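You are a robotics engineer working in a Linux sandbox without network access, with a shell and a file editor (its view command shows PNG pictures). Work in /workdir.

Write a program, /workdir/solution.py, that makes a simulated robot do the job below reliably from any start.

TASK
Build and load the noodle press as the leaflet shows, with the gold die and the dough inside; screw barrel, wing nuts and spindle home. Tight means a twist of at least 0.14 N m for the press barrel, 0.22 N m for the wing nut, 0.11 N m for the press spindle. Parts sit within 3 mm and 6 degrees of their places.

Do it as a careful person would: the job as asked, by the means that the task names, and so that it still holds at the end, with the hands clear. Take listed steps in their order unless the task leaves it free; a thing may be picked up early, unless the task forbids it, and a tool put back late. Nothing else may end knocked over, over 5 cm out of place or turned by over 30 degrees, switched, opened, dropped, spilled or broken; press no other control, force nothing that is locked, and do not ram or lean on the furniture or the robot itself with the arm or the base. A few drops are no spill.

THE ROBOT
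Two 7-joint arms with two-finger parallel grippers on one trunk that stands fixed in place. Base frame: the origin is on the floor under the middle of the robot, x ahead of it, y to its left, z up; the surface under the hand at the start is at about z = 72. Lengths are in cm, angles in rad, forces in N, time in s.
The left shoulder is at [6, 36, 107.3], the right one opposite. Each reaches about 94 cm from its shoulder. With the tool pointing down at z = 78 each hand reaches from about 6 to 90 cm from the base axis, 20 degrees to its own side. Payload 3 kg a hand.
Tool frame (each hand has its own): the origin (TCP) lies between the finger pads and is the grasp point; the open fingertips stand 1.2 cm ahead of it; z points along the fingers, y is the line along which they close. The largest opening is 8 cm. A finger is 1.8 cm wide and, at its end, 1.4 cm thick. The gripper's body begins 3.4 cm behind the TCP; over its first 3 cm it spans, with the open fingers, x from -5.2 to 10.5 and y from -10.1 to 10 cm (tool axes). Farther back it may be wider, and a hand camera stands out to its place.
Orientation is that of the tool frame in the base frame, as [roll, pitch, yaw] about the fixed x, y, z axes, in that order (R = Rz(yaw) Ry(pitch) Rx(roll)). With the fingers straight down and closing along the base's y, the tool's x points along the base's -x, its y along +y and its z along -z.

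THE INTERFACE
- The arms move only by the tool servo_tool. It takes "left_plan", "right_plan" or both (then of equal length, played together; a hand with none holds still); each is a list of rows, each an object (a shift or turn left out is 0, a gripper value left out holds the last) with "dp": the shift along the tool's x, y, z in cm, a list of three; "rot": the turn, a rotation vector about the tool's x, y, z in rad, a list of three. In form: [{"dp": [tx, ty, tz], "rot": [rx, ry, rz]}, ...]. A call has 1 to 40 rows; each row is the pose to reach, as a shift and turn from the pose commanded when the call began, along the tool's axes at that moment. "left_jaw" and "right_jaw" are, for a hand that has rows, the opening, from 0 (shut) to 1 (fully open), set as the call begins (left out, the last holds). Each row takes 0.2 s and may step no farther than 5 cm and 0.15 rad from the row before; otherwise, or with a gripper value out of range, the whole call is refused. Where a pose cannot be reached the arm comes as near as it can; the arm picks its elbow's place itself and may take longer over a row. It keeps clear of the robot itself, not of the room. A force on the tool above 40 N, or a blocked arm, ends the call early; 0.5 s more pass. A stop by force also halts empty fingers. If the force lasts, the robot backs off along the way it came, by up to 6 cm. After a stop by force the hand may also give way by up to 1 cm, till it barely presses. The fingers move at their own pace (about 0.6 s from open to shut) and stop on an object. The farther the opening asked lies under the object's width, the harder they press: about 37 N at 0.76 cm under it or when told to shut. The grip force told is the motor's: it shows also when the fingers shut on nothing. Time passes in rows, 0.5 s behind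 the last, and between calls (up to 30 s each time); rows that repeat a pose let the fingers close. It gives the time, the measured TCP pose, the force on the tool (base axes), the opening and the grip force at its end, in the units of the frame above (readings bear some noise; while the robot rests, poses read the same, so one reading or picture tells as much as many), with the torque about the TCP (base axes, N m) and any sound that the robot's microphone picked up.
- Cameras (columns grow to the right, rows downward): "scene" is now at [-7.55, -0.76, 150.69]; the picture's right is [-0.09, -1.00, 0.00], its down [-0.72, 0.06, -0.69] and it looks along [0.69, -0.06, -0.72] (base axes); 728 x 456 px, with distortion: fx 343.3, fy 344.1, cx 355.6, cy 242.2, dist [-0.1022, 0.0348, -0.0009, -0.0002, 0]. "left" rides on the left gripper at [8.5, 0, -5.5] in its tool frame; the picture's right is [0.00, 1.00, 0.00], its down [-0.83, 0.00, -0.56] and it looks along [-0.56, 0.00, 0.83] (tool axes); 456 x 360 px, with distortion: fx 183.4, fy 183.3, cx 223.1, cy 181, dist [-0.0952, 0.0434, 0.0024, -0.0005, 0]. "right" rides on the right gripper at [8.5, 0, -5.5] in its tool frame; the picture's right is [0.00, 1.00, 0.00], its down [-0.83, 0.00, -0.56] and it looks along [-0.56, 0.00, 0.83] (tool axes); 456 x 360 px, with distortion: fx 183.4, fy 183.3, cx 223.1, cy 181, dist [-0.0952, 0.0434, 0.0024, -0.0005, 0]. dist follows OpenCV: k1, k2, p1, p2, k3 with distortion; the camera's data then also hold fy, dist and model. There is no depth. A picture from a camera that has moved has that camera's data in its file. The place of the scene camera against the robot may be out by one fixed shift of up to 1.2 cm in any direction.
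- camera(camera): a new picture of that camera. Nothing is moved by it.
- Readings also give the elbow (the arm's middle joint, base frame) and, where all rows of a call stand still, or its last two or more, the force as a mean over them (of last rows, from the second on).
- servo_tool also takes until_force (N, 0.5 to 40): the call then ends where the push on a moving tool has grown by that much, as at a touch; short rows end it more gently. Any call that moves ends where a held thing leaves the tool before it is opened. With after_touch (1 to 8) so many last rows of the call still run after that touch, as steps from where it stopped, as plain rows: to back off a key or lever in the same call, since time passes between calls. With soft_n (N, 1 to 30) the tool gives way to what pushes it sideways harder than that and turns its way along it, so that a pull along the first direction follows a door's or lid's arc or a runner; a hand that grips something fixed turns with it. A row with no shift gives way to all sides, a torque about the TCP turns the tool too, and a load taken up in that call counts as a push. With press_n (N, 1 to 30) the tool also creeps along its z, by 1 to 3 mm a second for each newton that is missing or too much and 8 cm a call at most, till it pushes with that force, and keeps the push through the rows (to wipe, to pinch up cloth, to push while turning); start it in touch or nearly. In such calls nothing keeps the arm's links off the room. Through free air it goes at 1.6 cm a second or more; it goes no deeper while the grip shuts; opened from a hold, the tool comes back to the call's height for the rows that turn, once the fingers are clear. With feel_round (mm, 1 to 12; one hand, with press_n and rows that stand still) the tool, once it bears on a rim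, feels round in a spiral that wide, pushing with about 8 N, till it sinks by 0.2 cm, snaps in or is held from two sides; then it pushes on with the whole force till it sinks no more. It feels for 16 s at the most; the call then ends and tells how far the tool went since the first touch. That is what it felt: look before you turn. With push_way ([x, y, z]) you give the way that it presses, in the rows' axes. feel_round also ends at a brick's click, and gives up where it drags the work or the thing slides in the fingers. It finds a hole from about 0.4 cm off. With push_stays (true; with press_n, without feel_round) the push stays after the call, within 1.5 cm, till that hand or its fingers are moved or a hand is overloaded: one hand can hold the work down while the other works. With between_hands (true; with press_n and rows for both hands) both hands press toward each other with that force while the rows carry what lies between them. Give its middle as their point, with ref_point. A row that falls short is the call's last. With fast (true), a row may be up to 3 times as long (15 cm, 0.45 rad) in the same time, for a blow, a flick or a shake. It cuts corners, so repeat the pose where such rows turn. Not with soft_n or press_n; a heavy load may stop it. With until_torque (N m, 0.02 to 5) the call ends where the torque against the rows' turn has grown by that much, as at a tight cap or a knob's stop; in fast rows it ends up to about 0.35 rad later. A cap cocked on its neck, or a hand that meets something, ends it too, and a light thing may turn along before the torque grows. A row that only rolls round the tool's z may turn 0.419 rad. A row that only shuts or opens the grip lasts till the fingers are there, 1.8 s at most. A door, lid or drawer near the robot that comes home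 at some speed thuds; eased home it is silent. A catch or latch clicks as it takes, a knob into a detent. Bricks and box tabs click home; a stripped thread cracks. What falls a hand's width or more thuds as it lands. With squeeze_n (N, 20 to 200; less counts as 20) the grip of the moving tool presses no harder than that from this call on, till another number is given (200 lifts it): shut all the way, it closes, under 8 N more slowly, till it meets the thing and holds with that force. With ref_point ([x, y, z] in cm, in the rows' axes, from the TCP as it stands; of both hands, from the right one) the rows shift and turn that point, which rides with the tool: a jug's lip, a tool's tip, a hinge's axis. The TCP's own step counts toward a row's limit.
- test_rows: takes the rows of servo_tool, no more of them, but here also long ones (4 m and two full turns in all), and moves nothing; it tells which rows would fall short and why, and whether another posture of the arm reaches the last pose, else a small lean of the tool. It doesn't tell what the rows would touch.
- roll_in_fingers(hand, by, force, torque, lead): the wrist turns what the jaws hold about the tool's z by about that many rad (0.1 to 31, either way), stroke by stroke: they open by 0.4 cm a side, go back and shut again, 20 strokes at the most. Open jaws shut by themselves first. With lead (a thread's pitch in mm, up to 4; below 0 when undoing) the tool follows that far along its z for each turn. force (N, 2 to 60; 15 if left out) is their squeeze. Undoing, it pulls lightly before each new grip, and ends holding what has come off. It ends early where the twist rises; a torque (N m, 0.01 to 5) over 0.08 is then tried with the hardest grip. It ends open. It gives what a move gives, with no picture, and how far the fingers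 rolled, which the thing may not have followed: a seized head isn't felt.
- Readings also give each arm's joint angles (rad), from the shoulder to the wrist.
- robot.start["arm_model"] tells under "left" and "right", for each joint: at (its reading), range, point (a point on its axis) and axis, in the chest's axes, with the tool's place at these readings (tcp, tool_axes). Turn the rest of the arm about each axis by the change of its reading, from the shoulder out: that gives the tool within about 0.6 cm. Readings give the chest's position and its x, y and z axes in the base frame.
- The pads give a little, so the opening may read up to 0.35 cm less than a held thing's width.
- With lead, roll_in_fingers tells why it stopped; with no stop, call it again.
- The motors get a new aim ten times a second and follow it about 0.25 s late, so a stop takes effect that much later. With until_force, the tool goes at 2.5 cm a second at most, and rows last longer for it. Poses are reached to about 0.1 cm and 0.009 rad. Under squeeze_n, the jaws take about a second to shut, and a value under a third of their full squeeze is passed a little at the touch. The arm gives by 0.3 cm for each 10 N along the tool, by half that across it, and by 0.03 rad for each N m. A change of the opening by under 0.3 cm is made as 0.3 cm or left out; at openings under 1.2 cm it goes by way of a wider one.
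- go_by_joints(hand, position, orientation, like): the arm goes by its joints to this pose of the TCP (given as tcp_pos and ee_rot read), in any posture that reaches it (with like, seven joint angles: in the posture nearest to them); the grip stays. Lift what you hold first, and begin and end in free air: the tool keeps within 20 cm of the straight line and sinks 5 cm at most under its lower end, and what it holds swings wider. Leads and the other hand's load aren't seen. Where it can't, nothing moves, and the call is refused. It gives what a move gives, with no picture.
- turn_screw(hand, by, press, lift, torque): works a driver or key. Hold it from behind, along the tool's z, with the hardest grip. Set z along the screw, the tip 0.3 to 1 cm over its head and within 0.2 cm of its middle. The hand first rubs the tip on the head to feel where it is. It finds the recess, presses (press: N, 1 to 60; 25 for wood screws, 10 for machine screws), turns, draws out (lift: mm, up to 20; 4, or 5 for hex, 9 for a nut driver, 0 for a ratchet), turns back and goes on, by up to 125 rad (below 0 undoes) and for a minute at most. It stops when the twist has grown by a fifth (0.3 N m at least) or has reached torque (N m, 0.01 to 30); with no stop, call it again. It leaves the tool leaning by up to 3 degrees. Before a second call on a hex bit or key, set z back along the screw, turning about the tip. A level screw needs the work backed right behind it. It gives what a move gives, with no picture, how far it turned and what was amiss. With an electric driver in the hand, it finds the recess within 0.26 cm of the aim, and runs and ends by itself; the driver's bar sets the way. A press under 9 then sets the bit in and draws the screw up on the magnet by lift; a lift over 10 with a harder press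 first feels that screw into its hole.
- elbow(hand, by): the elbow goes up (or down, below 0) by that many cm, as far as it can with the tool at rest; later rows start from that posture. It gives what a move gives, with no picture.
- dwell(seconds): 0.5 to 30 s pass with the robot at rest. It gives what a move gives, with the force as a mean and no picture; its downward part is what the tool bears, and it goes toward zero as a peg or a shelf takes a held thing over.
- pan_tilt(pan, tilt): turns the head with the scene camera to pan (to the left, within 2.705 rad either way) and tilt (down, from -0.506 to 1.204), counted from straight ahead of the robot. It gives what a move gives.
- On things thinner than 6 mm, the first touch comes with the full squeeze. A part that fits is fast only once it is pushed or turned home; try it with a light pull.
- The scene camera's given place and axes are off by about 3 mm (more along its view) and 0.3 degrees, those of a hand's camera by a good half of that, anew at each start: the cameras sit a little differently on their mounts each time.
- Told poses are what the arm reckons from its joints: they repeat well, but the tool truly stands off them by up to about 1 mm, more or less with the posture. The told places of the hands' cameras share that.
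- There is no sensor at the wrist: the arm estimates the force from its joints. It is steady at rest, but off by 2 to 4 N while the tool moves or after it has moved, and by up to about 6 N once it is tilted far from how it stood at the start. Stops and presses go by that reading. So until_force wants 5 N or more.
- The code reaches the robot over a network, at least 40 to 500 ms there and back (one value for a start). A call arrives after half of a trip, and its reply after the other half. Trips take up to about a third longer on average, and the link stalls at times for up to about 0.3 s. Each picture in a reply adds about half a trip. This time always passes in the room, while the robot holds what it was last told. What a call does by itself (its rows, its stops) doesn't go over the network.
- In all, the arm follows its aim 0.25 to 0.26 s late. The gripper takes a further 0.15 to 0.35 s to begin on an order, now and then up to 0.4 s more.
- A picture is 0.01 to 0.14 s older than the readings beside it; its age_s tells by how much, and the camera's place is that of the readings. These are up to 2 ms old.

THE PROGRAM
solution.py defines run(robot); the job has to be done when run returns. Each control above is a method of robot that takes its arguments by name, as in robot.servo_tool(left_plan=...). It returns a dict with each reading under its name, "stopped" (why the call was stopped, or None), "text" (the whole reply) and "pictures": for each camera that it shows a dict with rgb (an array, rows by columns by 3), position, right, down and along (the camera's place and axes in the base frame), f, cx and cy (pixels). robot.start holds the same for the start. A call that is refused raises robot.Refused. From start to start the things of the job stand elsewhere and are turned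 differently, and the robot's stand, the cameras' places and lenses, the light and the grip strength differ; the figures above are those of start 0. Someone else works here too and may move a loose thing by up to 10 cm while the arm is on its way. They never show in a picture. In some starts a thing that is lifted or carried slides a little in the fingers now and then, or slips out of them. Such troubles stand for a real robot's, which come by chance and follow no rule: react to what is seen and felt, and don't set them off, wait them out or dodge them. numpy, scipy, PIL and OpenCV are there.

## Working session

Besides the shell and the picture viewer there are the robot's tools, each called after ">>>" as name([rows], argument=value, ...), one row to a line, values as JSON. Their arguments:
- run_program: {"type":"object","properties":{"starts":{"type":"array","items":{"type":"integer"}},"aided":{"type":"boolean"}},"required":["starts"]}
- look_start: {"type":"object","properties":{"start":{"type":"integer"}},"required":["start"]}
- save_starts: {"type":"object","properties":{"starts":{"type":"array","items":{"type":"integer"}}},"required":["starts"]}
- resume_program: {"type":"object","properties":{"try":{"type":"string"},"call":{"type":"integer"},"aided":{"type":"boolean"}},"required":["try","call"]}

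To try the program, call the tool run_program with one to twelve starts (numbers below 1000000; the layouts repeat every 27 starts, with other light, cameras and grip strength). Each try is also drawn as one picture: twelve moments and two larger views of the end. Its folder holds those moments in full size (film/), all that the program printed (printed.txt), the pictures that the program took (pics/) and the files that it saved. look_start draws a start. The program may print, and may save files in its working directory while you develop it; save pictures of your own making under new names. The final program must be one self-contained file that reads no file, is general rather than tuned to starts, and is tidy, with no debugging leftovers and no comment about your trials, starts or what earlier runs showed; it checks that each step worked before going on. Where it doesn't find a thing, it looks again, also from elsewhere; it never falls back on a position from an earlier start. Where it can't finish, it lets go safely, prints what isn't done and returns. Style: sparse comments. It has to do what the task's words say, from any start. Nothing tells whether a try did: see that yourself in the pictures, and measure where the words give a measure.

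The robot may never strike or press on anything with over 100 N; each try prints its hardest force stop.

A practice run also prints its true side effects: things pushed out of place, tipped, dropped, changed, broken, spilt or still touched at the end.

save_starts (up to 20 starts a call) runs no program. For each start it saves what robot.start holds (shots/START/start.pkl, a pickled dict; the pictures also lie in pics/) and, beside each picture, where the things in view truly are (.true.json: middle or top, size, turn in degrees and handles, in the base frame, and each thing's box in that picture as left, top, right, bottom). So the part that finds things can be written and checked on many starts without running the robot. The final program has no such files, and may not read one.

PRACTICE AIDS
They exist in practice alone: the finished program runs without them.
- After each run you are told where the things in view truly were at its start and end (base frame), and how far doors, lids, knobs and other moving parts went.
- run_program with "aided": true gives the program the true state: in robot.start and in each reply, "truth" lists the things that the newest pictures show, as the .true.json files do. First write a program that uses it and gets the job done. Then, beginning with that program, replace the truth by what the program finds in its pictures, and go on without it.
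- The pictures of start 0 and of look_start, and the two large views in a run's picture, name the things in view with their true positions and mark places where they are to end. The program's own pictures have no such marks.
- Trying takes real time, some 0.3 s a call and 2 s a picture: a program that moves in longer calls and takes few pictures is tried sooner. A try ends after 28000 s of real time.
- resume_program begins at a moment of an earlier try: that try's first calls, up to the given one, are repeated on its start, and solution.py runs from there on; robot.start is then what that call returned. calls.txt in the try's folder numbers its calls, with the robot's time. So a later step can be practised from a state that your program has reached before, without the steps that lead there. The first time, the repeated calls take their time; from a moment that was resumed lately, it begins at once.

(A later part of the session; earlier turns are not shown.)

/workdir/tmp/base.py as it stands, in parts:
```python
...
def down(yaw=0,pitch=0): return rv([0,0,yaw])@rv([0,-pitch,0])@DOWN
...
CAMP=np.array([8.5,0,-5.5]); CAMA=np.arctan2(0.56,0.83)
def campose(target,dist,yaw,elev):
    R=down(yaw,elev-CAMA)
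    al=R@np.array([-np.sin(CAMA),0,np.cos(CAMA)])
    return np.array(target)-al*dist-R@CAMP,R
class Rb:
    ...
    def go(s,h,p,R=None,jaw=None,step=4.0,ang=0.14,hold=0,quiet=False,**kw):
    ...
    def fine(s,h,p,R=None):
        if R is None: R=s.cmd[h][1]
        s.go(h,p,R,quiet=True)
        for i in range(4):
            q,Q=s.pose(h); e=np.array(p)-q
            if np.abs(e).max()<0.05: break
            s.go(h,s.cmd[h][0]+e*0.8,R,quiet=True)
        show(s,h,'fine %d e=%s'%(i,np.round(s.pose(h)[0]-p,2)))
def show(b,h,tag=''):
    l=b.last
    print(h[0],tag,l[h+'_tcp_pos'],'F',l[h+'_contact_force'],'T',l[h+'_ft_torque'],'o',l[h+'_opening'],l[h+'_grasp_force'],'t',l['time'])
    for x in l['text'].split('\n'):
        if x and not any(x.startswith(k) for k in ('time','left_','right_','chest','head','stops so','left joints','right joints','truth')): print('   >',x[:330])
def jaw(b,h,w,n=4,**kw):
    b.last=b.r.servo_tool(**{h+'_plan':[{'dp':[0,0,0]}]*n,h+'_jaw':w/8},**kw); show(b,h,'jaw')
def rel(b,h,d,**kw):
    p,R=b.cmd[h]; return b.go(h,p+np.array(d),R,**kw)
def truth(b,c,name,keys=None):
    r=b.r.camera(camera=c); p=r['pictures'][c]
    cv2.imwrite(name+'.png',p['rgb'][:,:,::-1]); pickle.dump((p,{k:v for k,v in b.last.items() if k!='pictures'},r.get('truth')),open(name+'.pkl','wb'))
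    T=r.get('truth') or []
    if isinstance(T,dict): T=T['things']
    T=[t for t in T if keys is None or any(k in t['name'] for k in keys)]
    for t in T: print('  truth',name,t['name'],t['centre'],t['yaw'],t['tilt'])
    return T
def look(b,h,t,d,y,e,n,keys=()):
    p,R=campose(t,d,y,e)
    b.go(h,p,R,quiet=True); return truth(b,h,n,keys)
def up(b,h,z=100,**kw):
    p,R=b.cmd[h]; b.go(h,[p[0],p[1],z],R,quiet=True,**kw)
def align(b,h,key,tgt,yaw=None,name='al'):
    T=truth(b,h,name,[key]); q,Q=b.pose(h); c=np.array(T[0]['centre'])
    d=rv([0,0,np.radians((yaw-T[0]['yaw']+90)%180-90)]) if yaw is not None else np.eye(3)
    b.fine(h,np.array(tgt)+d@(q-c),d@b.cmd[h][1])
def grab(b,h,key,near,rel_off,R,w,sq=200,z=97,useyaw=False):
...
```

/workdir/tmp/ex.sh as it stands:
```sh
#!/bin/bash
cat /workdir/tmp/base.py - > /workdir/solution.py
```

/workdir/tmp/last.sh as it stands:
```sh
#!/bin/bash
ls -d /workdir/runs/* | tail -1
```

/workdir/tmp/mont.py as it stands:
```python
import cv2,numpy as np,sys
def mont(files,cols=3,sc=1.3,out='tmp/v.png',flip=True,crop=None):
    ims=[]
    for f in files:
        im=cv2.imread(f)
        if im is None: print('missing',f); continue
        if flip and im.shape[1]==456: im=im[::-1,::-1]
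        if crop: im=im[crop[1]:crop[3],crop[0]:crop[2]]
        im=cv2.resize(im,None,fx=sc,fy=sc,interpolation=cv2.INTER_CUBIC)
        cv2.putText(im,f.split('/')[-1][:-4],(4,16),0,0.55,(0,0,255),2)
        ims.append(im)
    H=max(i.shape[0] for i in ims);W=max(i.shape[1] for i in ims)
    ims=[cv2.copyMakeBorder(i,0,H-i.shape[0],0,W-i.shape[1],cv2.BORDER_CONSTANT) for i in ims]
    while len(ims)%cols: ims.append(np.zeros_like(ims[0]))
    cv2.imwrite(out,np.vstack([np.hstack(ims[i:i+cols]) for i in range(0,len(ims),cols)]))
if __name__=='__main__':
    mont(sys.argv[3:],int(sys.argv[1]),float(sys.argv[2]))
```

```bash
cd /workdir; tail -2 runs/016_start43/calls.txt; tmp/ex.sh <<'E'
def run(robot):
    b=Rb(robot); h='right'; L='left'
    jaw(b,h,6.0); up(b,h,100)
    b.go(h,[67,-16.2,86],down(0),jaw=5,quiet=True)
    T=truth(b,h,'d0',['dough']); c=np.array(T[0]['centre'])
    b.fine(h,c+[0,0,4]); b.fine(h,c+[0,0,1.3])
    for w in (3.1,3.0,2.9,2.8,2.7):
        jaw(b,h,4); jaw(b,h,w,n=6,squeeze_n=20)
    truth(b,h,'d1',['dough'])
    up(b,h,97,step=2); show(b,h)
    truth(b,h,'d2',['dough'])
    b.go(h,[77.6,-7.9,97],down(1.57),quiet=True)
    b.go(h,[77.6,-7.9,90],quiet=True)
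    align(b,h,'dough',[77.6,-7.9,88.2],name='d3')
    truth(b,h,'d4',['dough','barrel'])
    rel(b,h,[0,0,-1.9],step=0.2,until_force=8)
    truth(b,h,'d5',['dough','barrel'])
    jaw(b,h,4.2)
    up(b,h,97)
    truth(b,h,'d6',['dough','barrel'])
    b.go(h,[74,-32.7,97],down(0),quiet=True)
    b.go(h,[74,-32.7,84],down(0),jaw=5,quiet=True)
    T=truth(b,h,'p0',['piston']); c=np.array(T[0]['centre'])
    b.fine(h,c+[0,0,4]); b.fine(h,c+[0,0,1.6]); jaw(b,h,0)
    truth(b,h,'p1',['piston'])
    up(b,h,97,step=2); show(b,h)
    b.go(h,[77.6,-7.9,97],down(1.57),quiet=True)
    b.go(h,[77.6,-7.9,90],quiet=True)
    align(b,h,'piston',[77.6,-7.9,88.0],name='p2')
    rel(b,h,[0,0,-2.5],step=0.2,until_force=8)
    truth(b,h,'p3',['dough','barrel','piston'])
    jaw(b,h,4.2)
    up(b,h,97)
    truth(b,h,'p4',['dough','barrel','piston'])
E
```

```text
204 324.7 s servo_tool
205 324.8 s camera
```

>>> resume_program(try="016_start43", call=205, aided=true)

```text
start 43: the program ran to its end; ended at 404 s after 59 calls; force stops 0; side effects: none; picture: runs/017_start43/film.png
truly, at the start (base frame, cm): press bridge middle [82.0, 13.5, 74.6], turned -90.0 degrees; round-hole die middle [64.0, 9.0, 73.1], turned -90.0 degrees; noodle cup middle [64.8, -37.9, 74.4], turned -3.0 degrees; noodle dough roll middle [67.9, -16.2, 74.2], turned 104.0 degrees; piston middle [74.8, -32.7, 74.1], turned -163.0 degrees; press yoke middle [73.0, 13.5, 74.4], turned -90.0 degrees; press barrel middle [80.1, -39.4, 75.5], turned -177.0 degrees; wing nut middle [69.3, 7.1, 73.4], turned -88.0 degrees; wing nut middle [69.3, -23.4, 73.4], turned 53.0 degrees; press spindle middle [88.8, -43.4, 73.9], turned 33.0 degrees; ribbon die middle [64.0, 17.0, 73.1], turned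 -90.0 degrees; noodle press kit board middle [73.0, -8.0, 73.7], turned -90.0 degrees; press stand middle [77.5, -8.0, 81.7], turned -90.0 degrees
truly, at the end (base frame, cm): press bridge middle [77.6, -7.9, 80.0], turned -91.0 degrees; noodle cup middle [77.7, -8.0, 75.4], turned -3.0 degrees; noodle dough roll middle [67.9, -16.3, 74.2], turned 102.0 degrees; piston middle [77.6, -7.9, 82.7], turned -74.0 degrees; press yoke middle [73.0, 13.5, 74.4], turned -90.0 degrees; press barrel middle [77.6, -7.9, 83.1], turned -178.0 degrees; wing nut middle [69.3, 7.4, 73.4], turned -88.0 degrees; wing nut middle [69.5, -23.1, 73.4], turned 53.0 degrees; press spindle middle [88.8, -43.4, 73.9], turned 33.0 degrees; press stand middle [77.6, -8.0, 81.7], turned -90.0 degrees; noodle press kit board middle [73.0, -8.0, 73.7], turned -90.0 degrees; noodle press leaflet middle [105.9, -5.2, 85.3], turned -82.0 degrees; ribbon die middle [64.0, 17.0, 73.1], turned -90.0 degrees
, -1.1, -0.6] T [0.02, 0.11, -0.15] o 2.64 1.8 t 354.8
r jaw [67.84, -16.21, 75.56] F [-0.2, -1.1, -0.7] T [0.02, 0.09, -0.14] o 4.04 0.1 t 356.6
r jaw [67.84, -16.21, 75.57] F [0.0, -0.9, -0.6] T [0.0, 0.13, -0.14] o 2.74 0.1 t 359.0
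  truth d1 noodle dough roll [67.9, -16.3, 74.2] 102.0 0
r  [67.84, -16.26, 96.99] F [-0.3, -0.5, -1.2] T [-0.09, 0.0, -0.16] o 2.68 0.1 t 362.5
   > heard: thud
  truth d2 noodle dough roll [67.9, -16.3, 74.2] 102.0 0
  truth d3 noodle dough roll [67.9, -16.3, 74.2] 102.0 0
r fine 3 e=[-7.06 -5.87 -9.41] [80.27, -5.39, 94.58] F [1.2, -0.6, -1.5] T [0.23, 0.2, -0.08] o 2.68 0.0 t 371.8
   > right hand out of reach, approached as far as the arm can: row 1 (row 1: the arm is stretched; short by 3.5 cm and 0.0 rad)
  truth d4 noodle dough roll [67.9, -16.3, 74.2] 102.0 0
  truth d4 press barrel [77.6, -7.9, 83.1] -178.0 0
r go e=[ 0.    0.05 -0.02] [0.    0.002 0.   ] [80.27, -5.34, 92.66] F [0.4, -1.1, -0.5] T [0.11, 0.05, -0.01] o 2.68 0.2 t 374.6
  truth d5 noodle dough roll [67.9, -16.3, 74.2] 102.0 0
  truth d5 press barrel [77.6, -7.9, 83.1] -178.0 0
r jaw [80.28, -5.33, 92.67] F [0.5, -1.2, -0.4] T [0.12, 0.05, 0.0] o 4.18 0.1 t 376.6
  truth d6 noodle dough roll [67.9, -16.3, 74.2] 102.0 0
  truth d6 press barrel [77.6, -7.9, 83.1] -178.0 0
  truth p0 piston [74.8, -32.7, 74.1] -163.0 0
r fine 2 e=[ 0.01 -0.03 -0.02] [74.81, -32.73, 78.08] F [-0.9, -1.1, -1.1] T [0.16, -0.07, -0.17] o 4.98 0.1 t 385.5
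r fine 1 e=[-0.04  0.01  0.03] [74.76, -32.69, 75.73] F [-0.8, -1.4, -1.6] T [0.08, -0.12, -0.28] o 4.98 0.0 t 387.2
r jaw [74.76, -32.68, 75.73] F [-0.6, -1.4, -1.5] T [0.07, -0.12, -0.28] o 1.68 18.0 t 389.7
  truth p1 piston [74.8, -32.8, 74.1] -163.0 0
r  [74.79, -32.62, 96.93] F [-0.4, -1.9, -2.0] T [0.17, -0.08, -0.17] o 1.68 17.7 t 392.6
  truth p2 piston [77.6, -7.9, 88.3] -73.0 0
r fine 0 e=[-0.02  0.02  0.01] [77.52, -7.84, 89.69] F [-0.6, -1.2, -1.8] T [0.23, -0.16, -0.1] o 1.68 17.2 t 397.6
r go e=[-0.01  0.04  0.02] [-0.    -0.001 -0.   ] [77.53, -7.82, 87.2] F [-2.0, -0.8, 0.6] T [-0.02, 0.02, -0.21] o 1.68 17.9 t 400.8
  truth p3 noodle dough roll [67.9, -16.3, 74.2] 102.0 0
  truth p3 piston [77.6, -7.9, 85.6] -73.0 0
  truth p3 press barrel [77.6, -7.9, 83.1] -178.0 0
r jaw [77.53, -7.82, 87.19] F [-1.9, -0.6, 0.0] T [-0.01, 0.0, -0.25] o 4.18 0.1 t 402.8
  truth p4 noodle dough roll [67.9, -16.3, 74.2] 102.0 0
  truth p4 piston [77.6, -7.9, 82.7] -74.0 0
  truth p4 press barrel [77.6, -7.9, 83.1] -178.0 0
```

```bash
cd /workdir; d=$(tmp/last.sh); cat $d/printed.txt; tail -1 $d/calls.txt; python3 tmp/mont.py 4 1.0 $d/d{0,1,3,4,5,6}.png $d/p{0,1,2,3,4}.png
```

```text
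r jaw [77.54, -7.84, 85.53] F [-1.2, -0.4, -1.0] T [0.08, -0.16, -0.27] o 6.04 0.1 t 326.7
  truth d0 noodle dough roll [67.9, -16.2, 74.2] 104.0 0
r fine 2 e=[ 0.05  0.01 -0.02] [67.95, -16.19, 78.18] F [-0.6, -1.2, -0.7] T [0.13, -0.15, -0.13] o 5.04 0.2 t 335.1
r fine 3 e=[-0.13 -0.04  0.03] [67.77, -16.24, 75.53] F [0.7, -1.4, -0.4] T [0.09, 0.17, -0.07] o 5.04 0.0 t 339.1
r jaw [67.84, -16.21, 75.56] F [-0.1, -1.1, -0.7] T [0.0, 0.13, -0.15] o 4.04 0.1 t 340.9
r jaw [67.84, -16.21, 75.56] F [-0.2, -1.1, -0.7] T [-0.01, 0.13, -0.15] o 3.14 0.0 t 342.9
r jaw [67.84, -16.21, 75.56] F [-0.2, -1.1, -0.7] T [0.02, 0.13, -0.15] o 4.04 0.1 t 344.8
r jaw [67.84, -16.21, 75.56] F [-0.3, -1.1, -0.8] T [0.01, 0.1, -0.15] o 2.94 0.1 t 346.8
r jaw [67.84, -16.21, 75.56] F [-0.2, -1.1, -0.7] T [0.02, 0.11, -0.14] o 4.04 0.0 t 348.6
r jaw [67.84, -16.21, 75.56] F [-0.2, -1.2, -0.7] T [0.02, 0.11, -0.14] o 2.92 0.0 t 350.6
r jaw [67.84, -16.21, 75.56] F [-0.2, -1.1, -0.7] T [0.01, 0.1, -0.13] o 4.02 0.1 t 352.2
r jaw [67.84, -16.21, 75.56] F [-0.1, -1.1, -0.6] T [0.02, 0.11, -0.15] o 2.64 1.8 t 354.8
r jaw [67.84, -16.21, 75.56] F [-0.2, -1.1, -0.7] T [0.02, 0.09, -0.14] o 4.04 0.1 t 356.6
r jaw [67.84, -16.21, 75.57] F [0.0, -0.9, -0.6] T [0.0, 0.13, -0.14] o 2.74 0.1 t 359.0
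  truth d1 noodle dough roll [67.9, -16.3, 74.2] 102.0 0
r  [67.84, -16.26, 96.99] F [-0.3, -0.5, -1.2] T [-0.09, 0.0, -0.16] o 2.68 0.1 t 362.5
   > heard: thud
  truth d2 noodle dough roll [67.9, -16.3, 74.2] 102.0 0
  truth d3 noodle dough roll [67.9, -16.3, 74.2] 102.0 0
r fine 3 e=[-7.06 -5.87 -9.41] [80.27, -5.39, 94.58] F [1.2, -0.6, -1.5] T [0.23, 0.2, -0.08] o 2.68 0.0 t 371.8
   > right hand out of reach, approached as far as the arm can: row 1 (row 1: the arm is stretched; short by 3.5 cm and 0.0 rad)
  truth d4 noodle dough roll [67.9, -16.3, 74.2] 102.0 0
  truth d4 press barrel [77.6, -7.9, 83.1] -178.0 0
r go e=[ 0.    0.05 -0.02] [0.    0.002 0.   ] [80.27, -5.34, 92.66] F [0.4, -1.1, -0.5] T [0.11, 0.05, -0.01] o 2.68 0.2 t 374.6
  truth d5 noodle dough roll [67.9, -16.3, 74.2] 102.0 0
  truth d5 press barrel [77.6, -7.9, 83.1] -178.0 0
r jaw [80.28, -5.33, 92.67] F [0.5, -1.2, -0.4] T [0.12, 0.05, 0.0] o 4.18 0.1 t 376.6
  truth d6 noodle dough roll [67.9, -16.3, 74.2] 102.0 0
  truth d6 press barrel [77.6, -7.9, 83.1] -178.0 0
  truth p0 piston [74.8, -32.7, 74.1] -163.0 0
r fine 2 e=[ 0.01 -0.03 -0.02] [74.81, -32.73, 78.08] F [-0.9, -1.1, -1.1] T [0.16, -0.07, -0.17] o 4.98 0.1 t 385.5
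r fine 1 e=[-0.04  0.01  0.03] [74.76, -32.69, 75.73] F [-0.8, -1.4, -1.6] T [0.08, -0.12, -0.28] o 4.98 0.0 t 387.2
r jaw [74.76, -32.68, 75.73] F [-0.6, -1.4, -1.5] T [0.07, -0.12, -0.28] o 1.68 18.0 t 389.7
  truth p1 piston [74.8, -32.8, 74.1] -163.0 0
r  [74.79, -32.62, 96.93] F [-0.4, -1.9, -2.0] T [0.17, -0.08, -0.17] o 1.68 17.7 t 392.6
  truth p2 piston [77.6, -7.9, 88.3] -73.0 0
r fine 0 e=[-0.02  0.02  0.01] [77.52, -7.84, 89.69] F [-0.6, -1.2, -1.8] T [0.23, -0.16, -0.1] o 1.68 17.2 t 397.6
r go e=[-0.01  0.04  0.02] [-0.    -0.001 -0.   ] [77.53, -7.82, 87.2] F [-2.0, -0.8, 0.6] T [-0.02, 0.02, -0.21] o 1.68 17.9 t 400.8
  truth p3 noodle dough roll [67.9, -16.3, 74.2] 102.0 0
  truth p3 piston [77.6, -7.9, 85.6] -73.0 0
  truth p3 press barrel [77.6, -7.9, 83.1] -178.0 0
r jaw [77.53, -7.82, 87.19] F [-1.9, -0.6, 0.0] T [-0.01, 0.0, -0.25] o 4.18 0.1 t 402.8
  truth p4 noodle dough roll [67.9, -16.3, 74.2] 102.0 0
  truth p4 piston [77.6, -7.9, 82.7] -74.0 0
  truth p4 press barrel [77.6, -7.9, 83.1] -178.0 0
264 404.1 s camera
```

View /workdir/tmp/v.png

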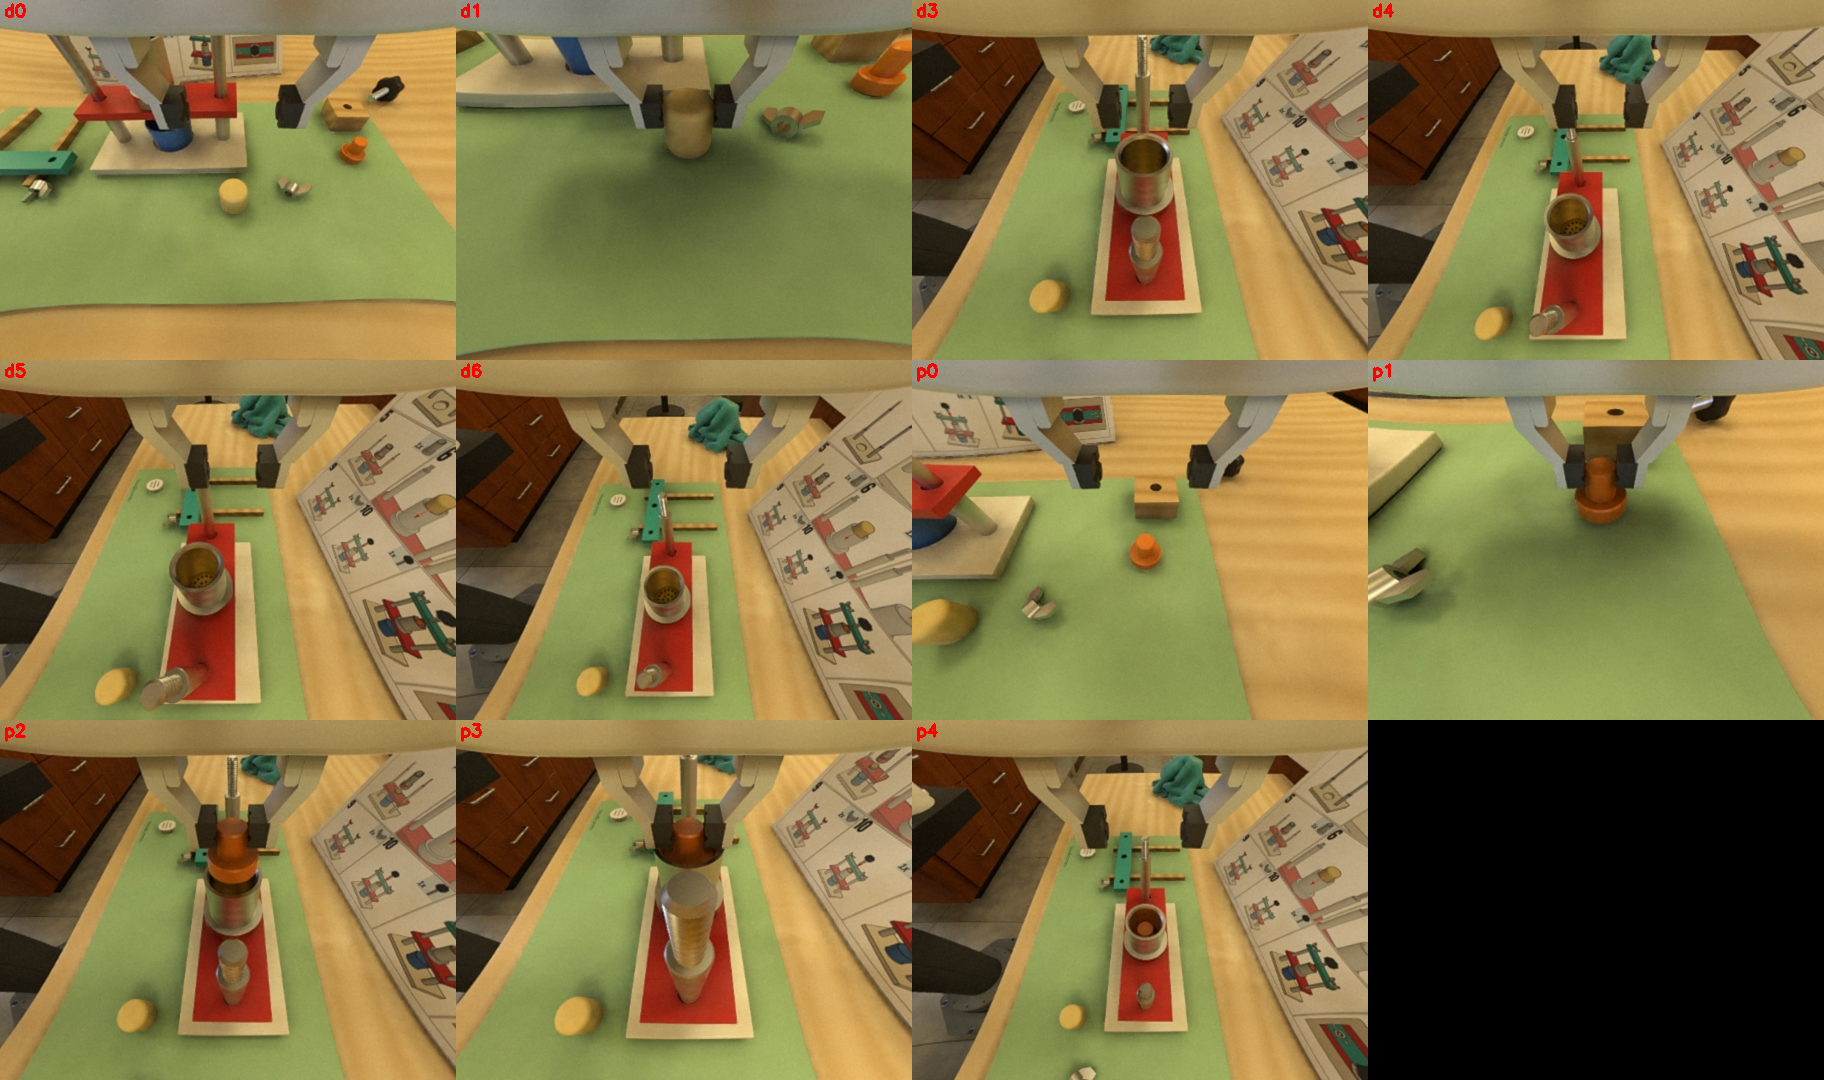

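```bash
cd /workdir; tmp/ex.sh <<'E'
def run(robot):
    b=Rb(robot); h='right'; L='left'
    jaw(b,h,6.0); up(b,h,100)
    b.go(h,[67,-16.2,86],down(0),jaw=5,quiet=True)
    T=truth(b,h,'d0',['dough']); c=np.array(T[0]['centre'])
    b.fine(h,c+[0,0,4]); b.fine(h,c+[0,0,1.3])
    for w in (2.6,2.5,2.4,0):
        jaw(b,h,4); jaw(b,h,w,n=8,squeeze_n=20)
    truth(b,h,'d1',['dough'])
    up(b,h,97,step=2); show(b,h)
    truth(b,h,'d2',['dough'])
    b.go(h,[77.6,-7.9,97],down(1.57),quiet=True)
    b.go(h,[77.6,-7.9,90],quiet=True)
    align(b,h,'dough',[77.6,-7.9,88.2],name='d3')
    truth(b,h,'d4',['dough','barrel'])
    rel(b,h,[0,0,-2.3],step=0.2,until_force=8)
    truth(b,h,'d5',['dough','barrel'])
    jaw(b,h,4.2)
    up(b,h,97)
    truth(b,h,'d6',['dough','barrel'])
    b.go(h,[74,-32.7,97],down(0),quiet=True)
    b.go(h,[74,-32.7,84],down(0),jaw=5,quiet=True)
    T=truth(b,h,'p0',['piston']); c=np.array(T[0]['centre'])
    b.fine(h,c+[0,0,4]); b.fine(h,c+[0,0,1.6]); jaw(b,h,0)
    truth(b,h,'p1',['piston'])
    up(b,h,97,step=2); show(b,h)
    b.go(h,[77.6,-7.9,97],down(1.57),quiet=True)
    b.go(h,[77.6,-7.9,90],quiet=True)
    align(b,h,'piston',[77.6,-7.9,88.0],name='p2')
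    rel(b,h,[0,0,-2.5],step=0.2,until_force=8)
    truth(b,h,'p3',['dough','barrel','piston'])
    jaw(b,h,4.2)
    up(b,h,97)
    truth(b,h,'p4',['dough','barrel','piston'])
    b.go(h,[55,-30,100],down(0),quiet=True)
    # yoke: left relay
    grab(b,L,'yoke',[73,13.5,74.4],[0,0,0.6],down(-1.57),4.5,z=84,useyaw=True)
    truth(b,L,'y0',['yoke'])
    b.go(L,[63,-4,84],quiet=True)
    rel(b,L,[0,0,-9],quiet=True)
    rel(b,L,[0,0,-2],step=0.2,until_force=8); jaw(b,L,4.5); up(b,L,100); b.go(L,[55,25,100],down(0),quiet=True)
    grab(b,h,'yoke',[63,-4,73.2],[0,0,0.7],down(1.57),4.5,z=97,useyaw=True)
    b.go(h,[77.6,-7.95,97],down(1.57),quiet=True)
    b.go(h,[77.6,-7.95,93],down(1.57),quiet=True)
    align(b,h,'yoke',[77.6,-7.95,91.9],yaw=-90,name='y1')
    truth(b,h,'y2',['yoke','stand'])
    rel(b,h,[0,0,-4],step=0.2,until_force=8)
    truth(b,h,'y3',['yoke','stand'])
    jaw(b,h,4.2)
    up(b,h,99)
    truth(b,h,'y4',['yoke','stand'])
E
```

```text
(no output)
```

>>> resume_program(try="016_start43", call=205, aided=true)

```text
start 43: the program ran to its end; ended at 452 s after 90 calls; force stops 0; side effects: noodle dough broken; picture: runs/018_start43/film.png
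truly, at the start (base frame, cm): press bridge middle [82.0, 13.5, 74.6], turned -90.0 degrees; round-hole die middle [64.0, 9.0, 73.1], turned -90.0 degrees; noodle cup middle [64.8, -37.9, 74.4], turned -3.0 degrees; noodle dough roll middle [67.9, -16.2, 74.2], turned 104.0 degrees; piston middle [74.8, -32.7, 74.1], turned -163.0 degrees; press yoke middle [73.0, 13.5, 74.4], turned -90.0 degrees; press barrel middle [80.1, -39.4, 75.5], turned -177.0 degrees; wing nut middle [69.3, 7.1, 73.4], turned -88.0 degrees; wing nut middle [69.3, -23.4, 73.4], turned 53.0 degrees; press spindle middle [88.8, -43.4, 73.9], turned 33.0 degrees; ribbon die middle [64.0, 17.0, 73.1], turned -90.0 degrees; noodle press kit board middle [73.0, -8.0, 73.7], turned -90.0 degrees; press stand middle [77.5, -8.0, 81.7], turned -90.0 degrees
truly, at the end (base frame, cm): press bridge middle [77.6, -7.9, 80.0], turned -91.0 degrees; noodle cup middle [77.7, -8.0, 75.4], turned -3.0 degrees; piston middle [77.6, -7.9, 85.9], turned -73.0 degrees; press yoke middle [77.6, -7.9, 88.8], turned -90.0 degrees; press barrel middle [77.6, -7.9, 83.1], turned -178.0 degrees; wing nut middle [69.3, 7.4, 73.4], turned -88.0 degrees; wing nut middle [69.5, -23.1, 73.4], turned 53.0 degrees; press stand middle [77.6, -8.0, 81.7], turned -90.0 degrees; noodle press kit board middle [73.0, -8.0, 73.7], turned -90.0 degrees; ribbon die middle [64.0, 17.0, 73.1], turned -90.0 degrees; noodle press leaflet middle [105.9, -5.2, 85.3], turned -82.0 degrees
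68 17.6 t 388.8
  truth p2 piston [77.6, -8.0, 88.3] -73.0 0
r fine 0 e=[-0.05  0.   -0.05] [77.55, -7.79, 89.64] F [0.7, -2.2, -1.0] T [0.26, 0.0, -0.29] o 1.68 17.3 t 393.9
r go e=[-0.04 -0.01  0.09] [-0.002 -0.002 -0.013] [77.56, -7.8, 87.28] F [-1.0, -1.5, 1.5] T [-0.06, -0.08, -0.01] o 1.68 17.0 t 397.1
  truth p3 noodle dough roll [77.7, -8.0, 82.6] -168.0 0
  truth p3 piston [77.6, -7.9, 85.6] -74.0 0
  truth p3 press barrel [77.6, -7.9, 83.1] -178.0 0
r jaw [77.54, -7.76, 87.13] F [0.2, -0.5, 0.4] T [-0.12, -0.09, -0.09] o 4.18 0.0 t 399.0
  truth p4 noodle dough roll [77.7, -8.0, 82.8] -168.0 0
  truth p4 piston [77.6, -7.9, 85.9] -73.0 0
  truth p4 press barrel [77.6, -7.9, 83.1] -178.0 0
  truth g press yoke [73.0, 13.5, 74.4] -90.0 0
l fine 0 e=[-0.02 -0.01 -0.05] [72.98, 13.49, 77.45] F [-1.3, 0.6, -1.4] T [0.07, -0.14, 0.01] o 4.48 0.1 t 408.1
l jaw [73.02, 13.55, 74.98] F [-0.9, 0.6, -0.9] T [-0.08, -0.3, 0.11] o 2.98 25.6 t 412.3
  truth y0 press yoke [73.0, 13.5, 83.4] -90.0 0
l go e=[-0.01  0.02  0.83] [ 0.002 -0.     0.002] [62.99, -3.98, 73.83] F [-0.5, 0.5, 0.0] T [0.01, 0.04, -0.02] o 2.98 25.1 t 419.5
   > stopped in row 9 (left hand): the force on the tool changed by as much as was asked; the commanded pose now lies on the row's line, as far along as the tool got
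l jaw [62.99, -3.98, 73.84] F [-0.1, -0.1, 0.4] T [0.02, 0.01, 0.0] o 4.48 0.0 t 421.3
  truth g press yoke [63.0, -4.0, 73.2] -90.0 0
r fine 1 e=[-0.01  0.   -0.01] [62.99, -4.0, 76.39] F [-1.1, 0.3, -0.3] T [-0.01, -0.04, -0.05] o 4.48 0.0 t 431.5
r jaw [63.0, -3.66, 73.96] F [-1.6, -1.2, 0.5] T [0.0, -0.22, -0.05] o 2.98 25.4 t 435.8
  truth y1 press yoke [77.6, -8.2, 92.3] -90.0 0
r fine 2 e=[ 0.03 -0.02 -0.  ] [77.57, -7.61, 92.8] F [-0.1, -2.1, -2.8] T [0.39, 0.06, -0.06] o 2.98 25.5 t 443.6
  truth y2 press yoke [77.6, -7.9, 92.1] -90.0 0
  truth y2 press stand [77.6, -8.0, 81.7] -90.0 0
r go e=[-0.04  0.04  0.69] [ 0.002  0.004 -0.013] [77.6, -7.61, 89.53] F [-1.0, -0.7, 0.1] T [-0.02, -0.21, -0.02] o 2.98 24.9 t 448.3
   > stopped in row 19 (right hand): the force on the tool changed by as much as was asked; the commanded pose now lies on the row's line, as far along as the tool got
  truth y3 press yoke [77.6, -7.9, 88.8] -90.0 0
  truth y3 press stand [77.6, -8.0, 81.7] -90.0 0
r jaw [77.6, -7.61, 89.53] F [-1.0, -0.8, 0.1] T [0.06, -0.17, -0.09] o 4.18 0.0 t 450.2
  truth y4 press yoke [77.6, -7.9, 88.8] -90.0 0
  truth y4 press stand [77.6, -8.0, 81.7] -90.0 0
```

```bash
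cd /workdir; d=$(tmp/last.sh); cat $d/printed.txt; tail -1 $d/calls.txt; python3 tmp/mont.py 4 1.0 $d/d{1,3,5,6}.png $d/p{2,3,4}.png $d/y{0,1,2,3,4}.png
```

```text
r jaw [77.54, -7.82, 85.52] F [-1.2, -0.4, -1.1] T [0.09, -0.16, -0.29] o 6.04 0.0 t 326.7
  truth d0 noodle dough roll [67.9, -16.2, 74.2] 104.0 0
r fine 3 e=[ 0.04  0.02 -0.06] [67.94, -16.18, 78.14] F [-2.2, -1.2, -0.2] T [0.18, -0.21, -0.13] o 5.04 0.2 t 336.7
r fine 3 e=[-0.02  0.03  0.02] [67.88, -16.17, 75.52] F [0.1, 0.0, -0.6] T [0.13, 0.11, -0.05] o 5.04 0.1 t 339.9
r jaw [67.88, -16.17, 75.52] F [0.1, 0.0, -0.6] T [0.14, 0.12, -0.06] o 4.04 0.2 t 341.8
r jaw [67.88, -16.17, 75.51] F [0.2, -0.1, -0.5] T [0.15, 0.13, -0.06] o 2.56 0.6 t 343.4
   > stopped in row 5 (right hand): the held thing left the tool; the commanded pose is now the measured one
r jaw [67.89, -16.18, 75.51] F [0.1, -0.1, -0.6] T [0.15, 0.11, -0.06] o 4.0 0.0 t 344.8
r jaw [67.88, -16.17, 75.51] F [0.1, -0.1, -0.5] T [0.17, 0.13, -0.09] o 2.58 1.6 t 347.4
r jaw [67.88, -16.17, 75.51] F [0.1, 0.0, -0.7] T [0.14, 0.12, -0.06] o 3.98 0.0 t 349.0
r jaw [67.89, -16.18, 75.52] F [0.2, -0.1, -0.4] T [0.13, 0.11, -0.09] o 2.5 2.8 t 351.8
r jaw [67.89, -16.18, 75.52] F [0.1, 0.0, -0.6] T [0.13, 0.11, -0.09] o 4.0 0.0 t 353.6
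r jaw [67.88, -16.18, 75.53] F [0.1, 0.0, -0.7] T [0.13, 0.11, -0.07] o 1.52 18.4 t 357.3
  truth d1 noodle dough roll [67.9, -16.3, 74.2] 102.0 1
r  [67.86, -16.16, 96.86] F [-0.7, -1.6, -1.4] T [0.28, -0.18, -0.25] o 1.48 17.6 t 360.3
  truth d2 noodle dough roll [67.9, -16.2, 95.5] 102.0 1
  truth d3 noodle dough roll [77.6, -8.0, 88.6] -168.0 1
r fine 3 e=[-0.03 -0.02  0.03] [77.54, -7.85, 89.58] F [0.4, -1.1, -1.3] T [0.17, 0.09, -0.23] o 1.48 17.7 t 367.9
  truth d4 noodle dough roll [77.6, -8.0, 88.2] -168.0 1
  truth d4 press barrel [77.6, -7.9, 83.1] -178.0 0
r go e=[ 0.   -0.04 -0.08] [-0.002 -0.002 -0.011] [77.61, -7.86, 87.26] F [-0.9, -1.4, 0.4] T [0.28, -0.06, -0.05] o 1.48 17.1 t 371.0
  truth d5 noodle dough roll [77.7, -8.0, 85.9] -168.0 1
  truth d5 press barrel [77.6, -7.9, 83.1] -178.0 0
r jaw [77.6, -7.86, 87.26] F [-0.9, -1.4, 0.7] T [0.27, -0.07, -0.06] o 4.18 0.1 t 373.0
  truth d6 noodle dough roll [77.7, -8.0, 82.8] -168.0 0
  truth d6 press barrel [77.6, -7.9, 83.1] -178.0 0
  truth p0 piston [74.8, -32.7, 74.1] -163.0 0
r fine 1 e=[-0.03 -0.03 -0.01] [74.77, -32.73, 78.09] F [-0.6, -0.6, -1.4] T [0.12, 0.0, -0.24] o 4.98 0.1 t 380.8
r fine 2 e=[-0.02  0.02 -0.02] [74.78, -32.68, 75.68] F [-0.7, 0.6, -1.1] T [0.04, 0.01, 0.01] o 4.98 0.1 t 383.4
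r jaw [74.78, -32.7, 75.7] F [-0.6, 0.5, -0.9] T [0.05, 0.01, 0.02] o 1.68 17.8 t 385.8
  truth p1 piston [74.8, -32.8, 74.1] -163.0 0
r  [74.78, -32.69, 96.91] F [-1.5, -1.8, -1.6] T [0.31, -0.29, -0.28] o 1.68 17.6 t 388.8
  truth p2 piston [77.6, -8.0, 88.3] -73.0 0
r fine 0 e=[-0.05  0.   -0.05] [77.55, -7.79, 89.64] F [0.7, -2.2, -1.0] T [0.26, 0.0, -0.29] o 1.68 17.3 t 393.9
r go e=[-0.04 -0.01  0.09] [-0.002 -0.002 -0.013] [77.56, -7.8, 87.28] F [-1.0, -1.5, 1.5] T [-0.06, -0.08, -0.01] o 1.68 17.0 t 397.1
  truth p3 noodle dough roll [77.7, -8.0, 82.6] -168.0 0
  truth p3 piston [77.6, -7.9, 85.6] -74.0 0
  truth p3 press barrel [77.6, -7.9, 83.1] -178.0 0
r jaw [77.54, -7.76, 87.13] F [0.2, -0.5, 0.4] T [-0.12, -0.09, -0.09] o 4.18 0.0 t 399.0
  truth p4 noodle dough roll [77.7, -8.0, 82.8] -168.0 0
  truth p4 piston [77.6, -7.9, 85.9] -73.0 0
  truth p4 press barrel [77.6, -7.9, 83.1] -178.0 0
  truth g press yoke [73.0, 13.5, 74.4] -90.0 0
l fine 0 e=[-0.02 -0.01 -0.05] [72.98, 13.49, 77.45] F [-1.3, 0.6, -1.4] T [0.07, -0.14, 0.01] o 4.48 0.1 t 408.1
l jaw [73.02, 13.55, 74.98] F [-0.9, 0.6, -0.9] T [-0.08, -0.3, 0.11] o 2.98 25.6 t 412.3
  truth y0 press yoke [73.0, 13.5, 83.4] -90.0 0
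l go e=[-0.01  0.02  0.83] [ 0.002 -0.     0.002] [62.99, -3.98, 73.83] F [-0.5, 0.5, 0.0] T [0.01, 0.04, -0.02] o 2.98 25.1 t 419.5
   > stopped in row 9 (left hand): the force on the tool changed by as much as was asked; the commanded pose now lies on the row's line, as far along as the tool got
l jaw [62.99, -3.98, 73.84] F [-0.1, -0.1, 0.4] T [0.02, 0.01, 0.0] o 4.48 0.0 t 421.3
  truth g press yoke [63.0, -4.0, 73.2] -90.0 0
r fine 1 e=[-0.01  0.   -0.01] [62.99, -4.0, 76.39] F [-1.1, 0.3, -0.3] T [-0.01, -0.04, -0.05] o 4.48 0.0 t 431.5
r jaw [63.0, -3.66, 73.96] F [-1.6, -1.2, 0.5] T [0.0, -0.22, -0.05] o 2.98 25.4 t 435.8
  truth y1 press yoke [77.6, -8.2, 92.3] -90.0 0
r fine 2 e=[ 0.03 -0.02 -0.  ] [77.57, -7.61, 92.8] F [-0.1, -2.1, -2.8] T [0.39, 0.06, -0.06] o 2.98 25.5 t 443.6
  truth y2 press yoke [77.6, -7.9, 92.1] -90.0 0
  truth y2 press stand [77.6, -8.0, 81.7] -90.0 0
r go e=[-0.04  0.04  0.69] [ 0.002  0.004 -0.013] [77.6, -7.61, 89.53] F [-1.0, -0.7, 0.1] T [-0.02, -0.21, -0.02] o 2.98 24.9 t 448.3
   > stopped in row 19 (right hand): the force on the tool changed by as much as was asked; the commanded pose now lies on the row's line, as far along as the tool got
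  truth y3 press yoke [77.6, -7.9, 88.8] -90.0 0
  truth y3 press stand [77.6, -8.0, 81.7] -90.0 0
r jaw [77.6, -7.61, 89.53] F [-1.0, -0.8, 0.1] T [0.06, -0.17, -0.09] o 4.18 0.0 t 450.2
  truth y4 press yoke [77.6, -7.9, 88.8] -90.0 0
  truth y4 press stand [77.6, -8.0, 81.7] -90.0 0
295 451.6 s camera
```

View /workdir/tmp/v.png

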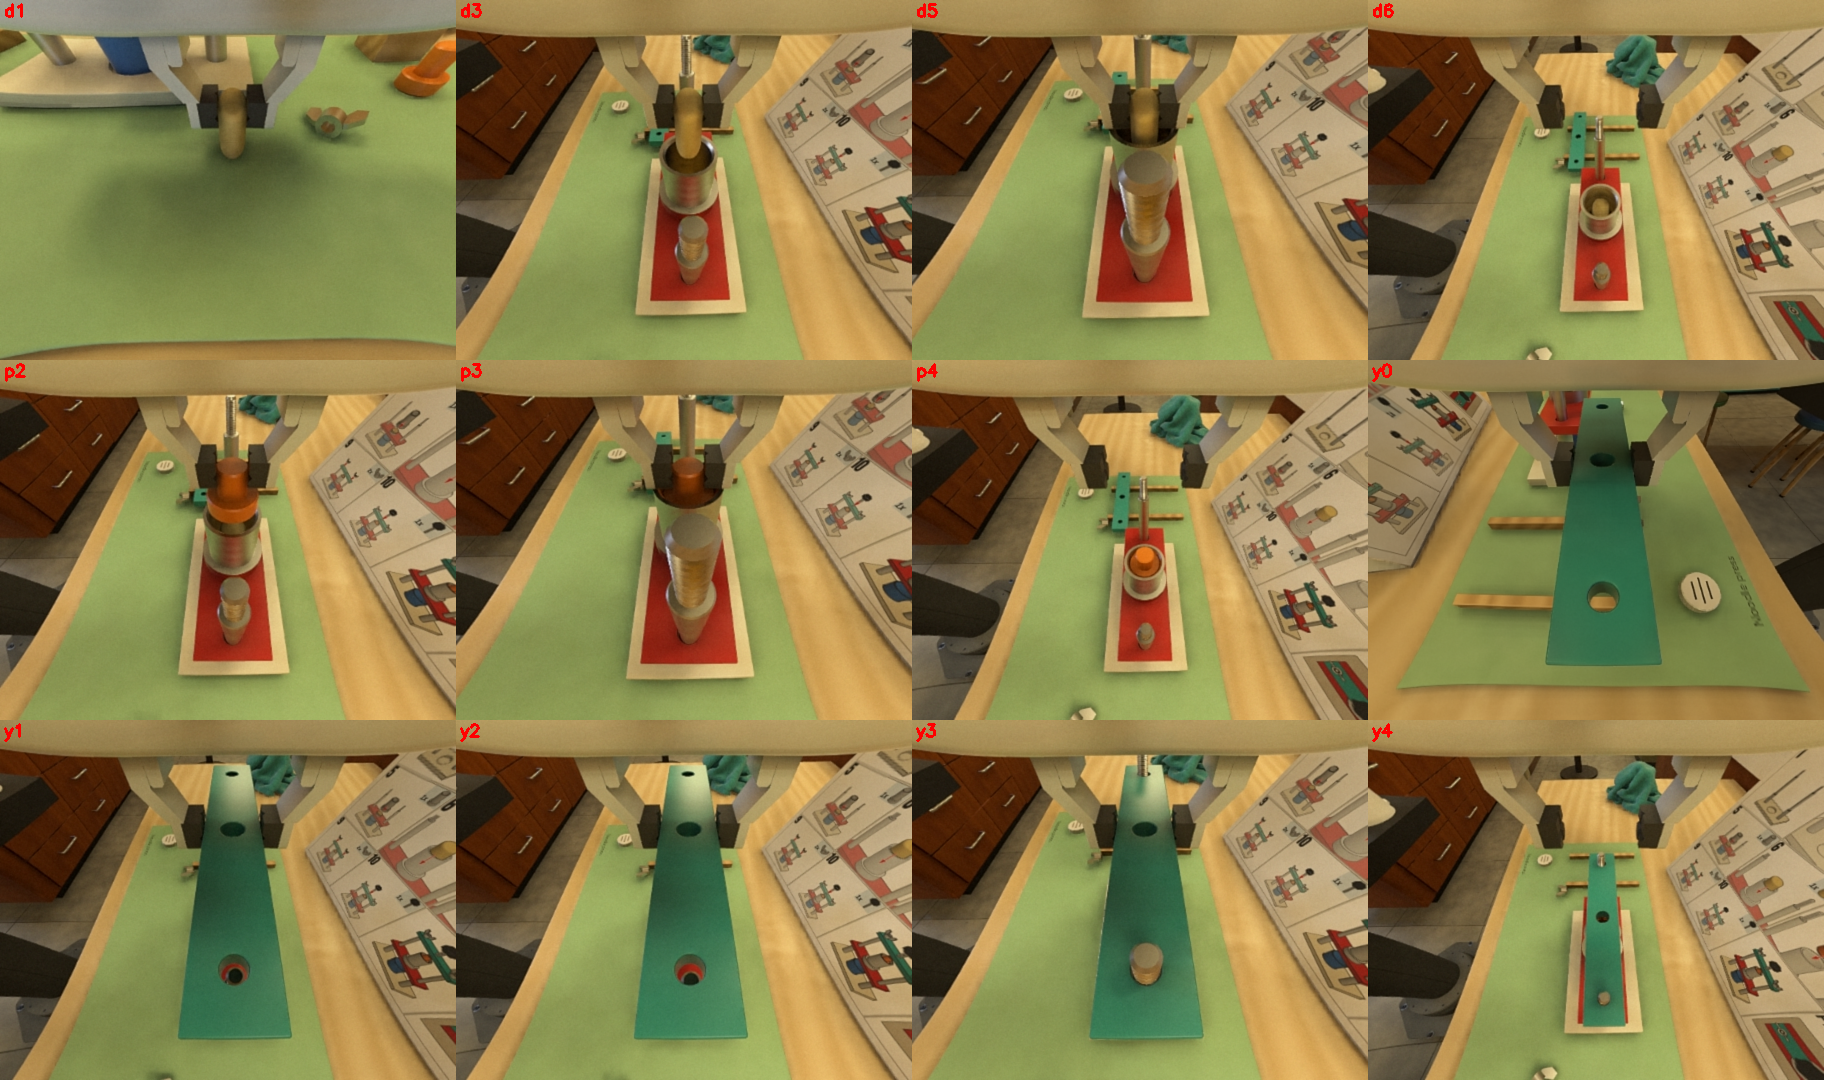

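```bash
cd /workdir; tmp/ex.sh <<'E'
def run(robot):
    b=Rb(robot); h='right'; L='left'
    b.go(h,[66,-23,99],down(0),jaw=8,quiet=True)
    c=[69.5,-23.1,73.4]
    look(b,h,c,12,0,0.35,'n0',['wing'])
    for i,(y,e) in enumerate([(0,0.0),(0.92,0.5),(0.92,0.9),(-0.65,0.5),(-0.65,0.95),(-2.2,0.5),(2.5,0.5)]):
        up(b,h,92)
        p,R=campose(c,13.5 if e<0.1 else 12,y,e)
        p=p+[0,0,max(0,77-p[2])]
        b.go(h,[p[0],p[1],92],down(y/2),quiet=True)
        b.go(h,[p[0],p[1],92],R,quiet=True); b.go(h,p,R)
        truth(b,h,'n%d'%(i+1),['wing'])
        up(b,h,92); b.go(h,[66,-23,92],down(y/2),quiet=True)
E
sed -i 's/p,R=campose(c,13.5/p,R=campose(c,13.5/' solution.py; python3 - <<'E'
import sys; sys.path.insert(0,'/workdir/tmp')
from base import *
for y,e in [(0,0),(0,0.35),(0,.5),(0,.9)]:
    p,R=campose([69.5,-23.1,73.4],12,y,e); print(p,R[:,2],p+R@CAMP)
E
```

```text
[ 73.47004055 -23.1         76.08663444] [-0.55930131  0.         -0.82896444] [ 69.5 -23.1  85.4]
[ 72.3081067  -23.1         77.28506928] [-0.2411423   0.         -0.97048977] [ 65.38522631 -23.1         84.67247255]
[ 71.69599719 -23.1         77.66108236] [-0.09340635  0.         -0.99562807] [ 63.74689354 -23.1         83.93099074]
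[ 69.86330373 -23.1         78.17987834] [ 0.30168288  0.         -0.95340833] [ 60.10007708 -23.1         80.85931962]
```

```bash
cd /workdir; tmp/ex.sh <<'E'
def run(robot):
    b=Rb(robot); h='right'; L='left'
    b.go(h,[66,-25,99],down(0.9),jaw=4,quiet=True)
    c=np.array([69.5,-23.1,73.4])
    b.go(h,c+[0,0,8],down(np.radians(53)),quiet=True)
    b.fine(h,c+[0,0,3]); b.go(h,c+[0,0,0.65],step=0.3,until_force=8); jaw(b,h,0,squeeze_n=20)
    truth(b,h,'a0',['wing'])
    up(b,h,84); truth(b,h,'a1',['wing'])
    b.go(h,[62,-31,84],down(0),quiet=True); rel(b,h,[0,0,-9],quiet=True); rel(b,h,[0,0,-1.5],step=0.2,until_force=7)
    jaw(b,h,4); up(b,h,90,jaw=8)
    T=truth(b,h,'a2',['wing']); c=[t['centre'] for t in T if t['centre'][1]<-20][0]
    for i,(y,e) in enumerate([(0,0.0),(0,0.5),(0,1.0),(1.57,0.5),(1.57,1.0),(-1.57,0.5),(-1.57,1.0)]):
        p,R=campose(c,12 if e<0.1 else 10.5,y,e)
        b.go(h,[p[0],p[1],90],R,quiet=True); b.go(h,p,R,until_force=10)
        truth(b,h,'n%d'%(i+1),['wing'])
        up(b,h,90)
    b.go(h,[62,-31,90],down(0),quiet=True)
E
```

```text
(no output)
```

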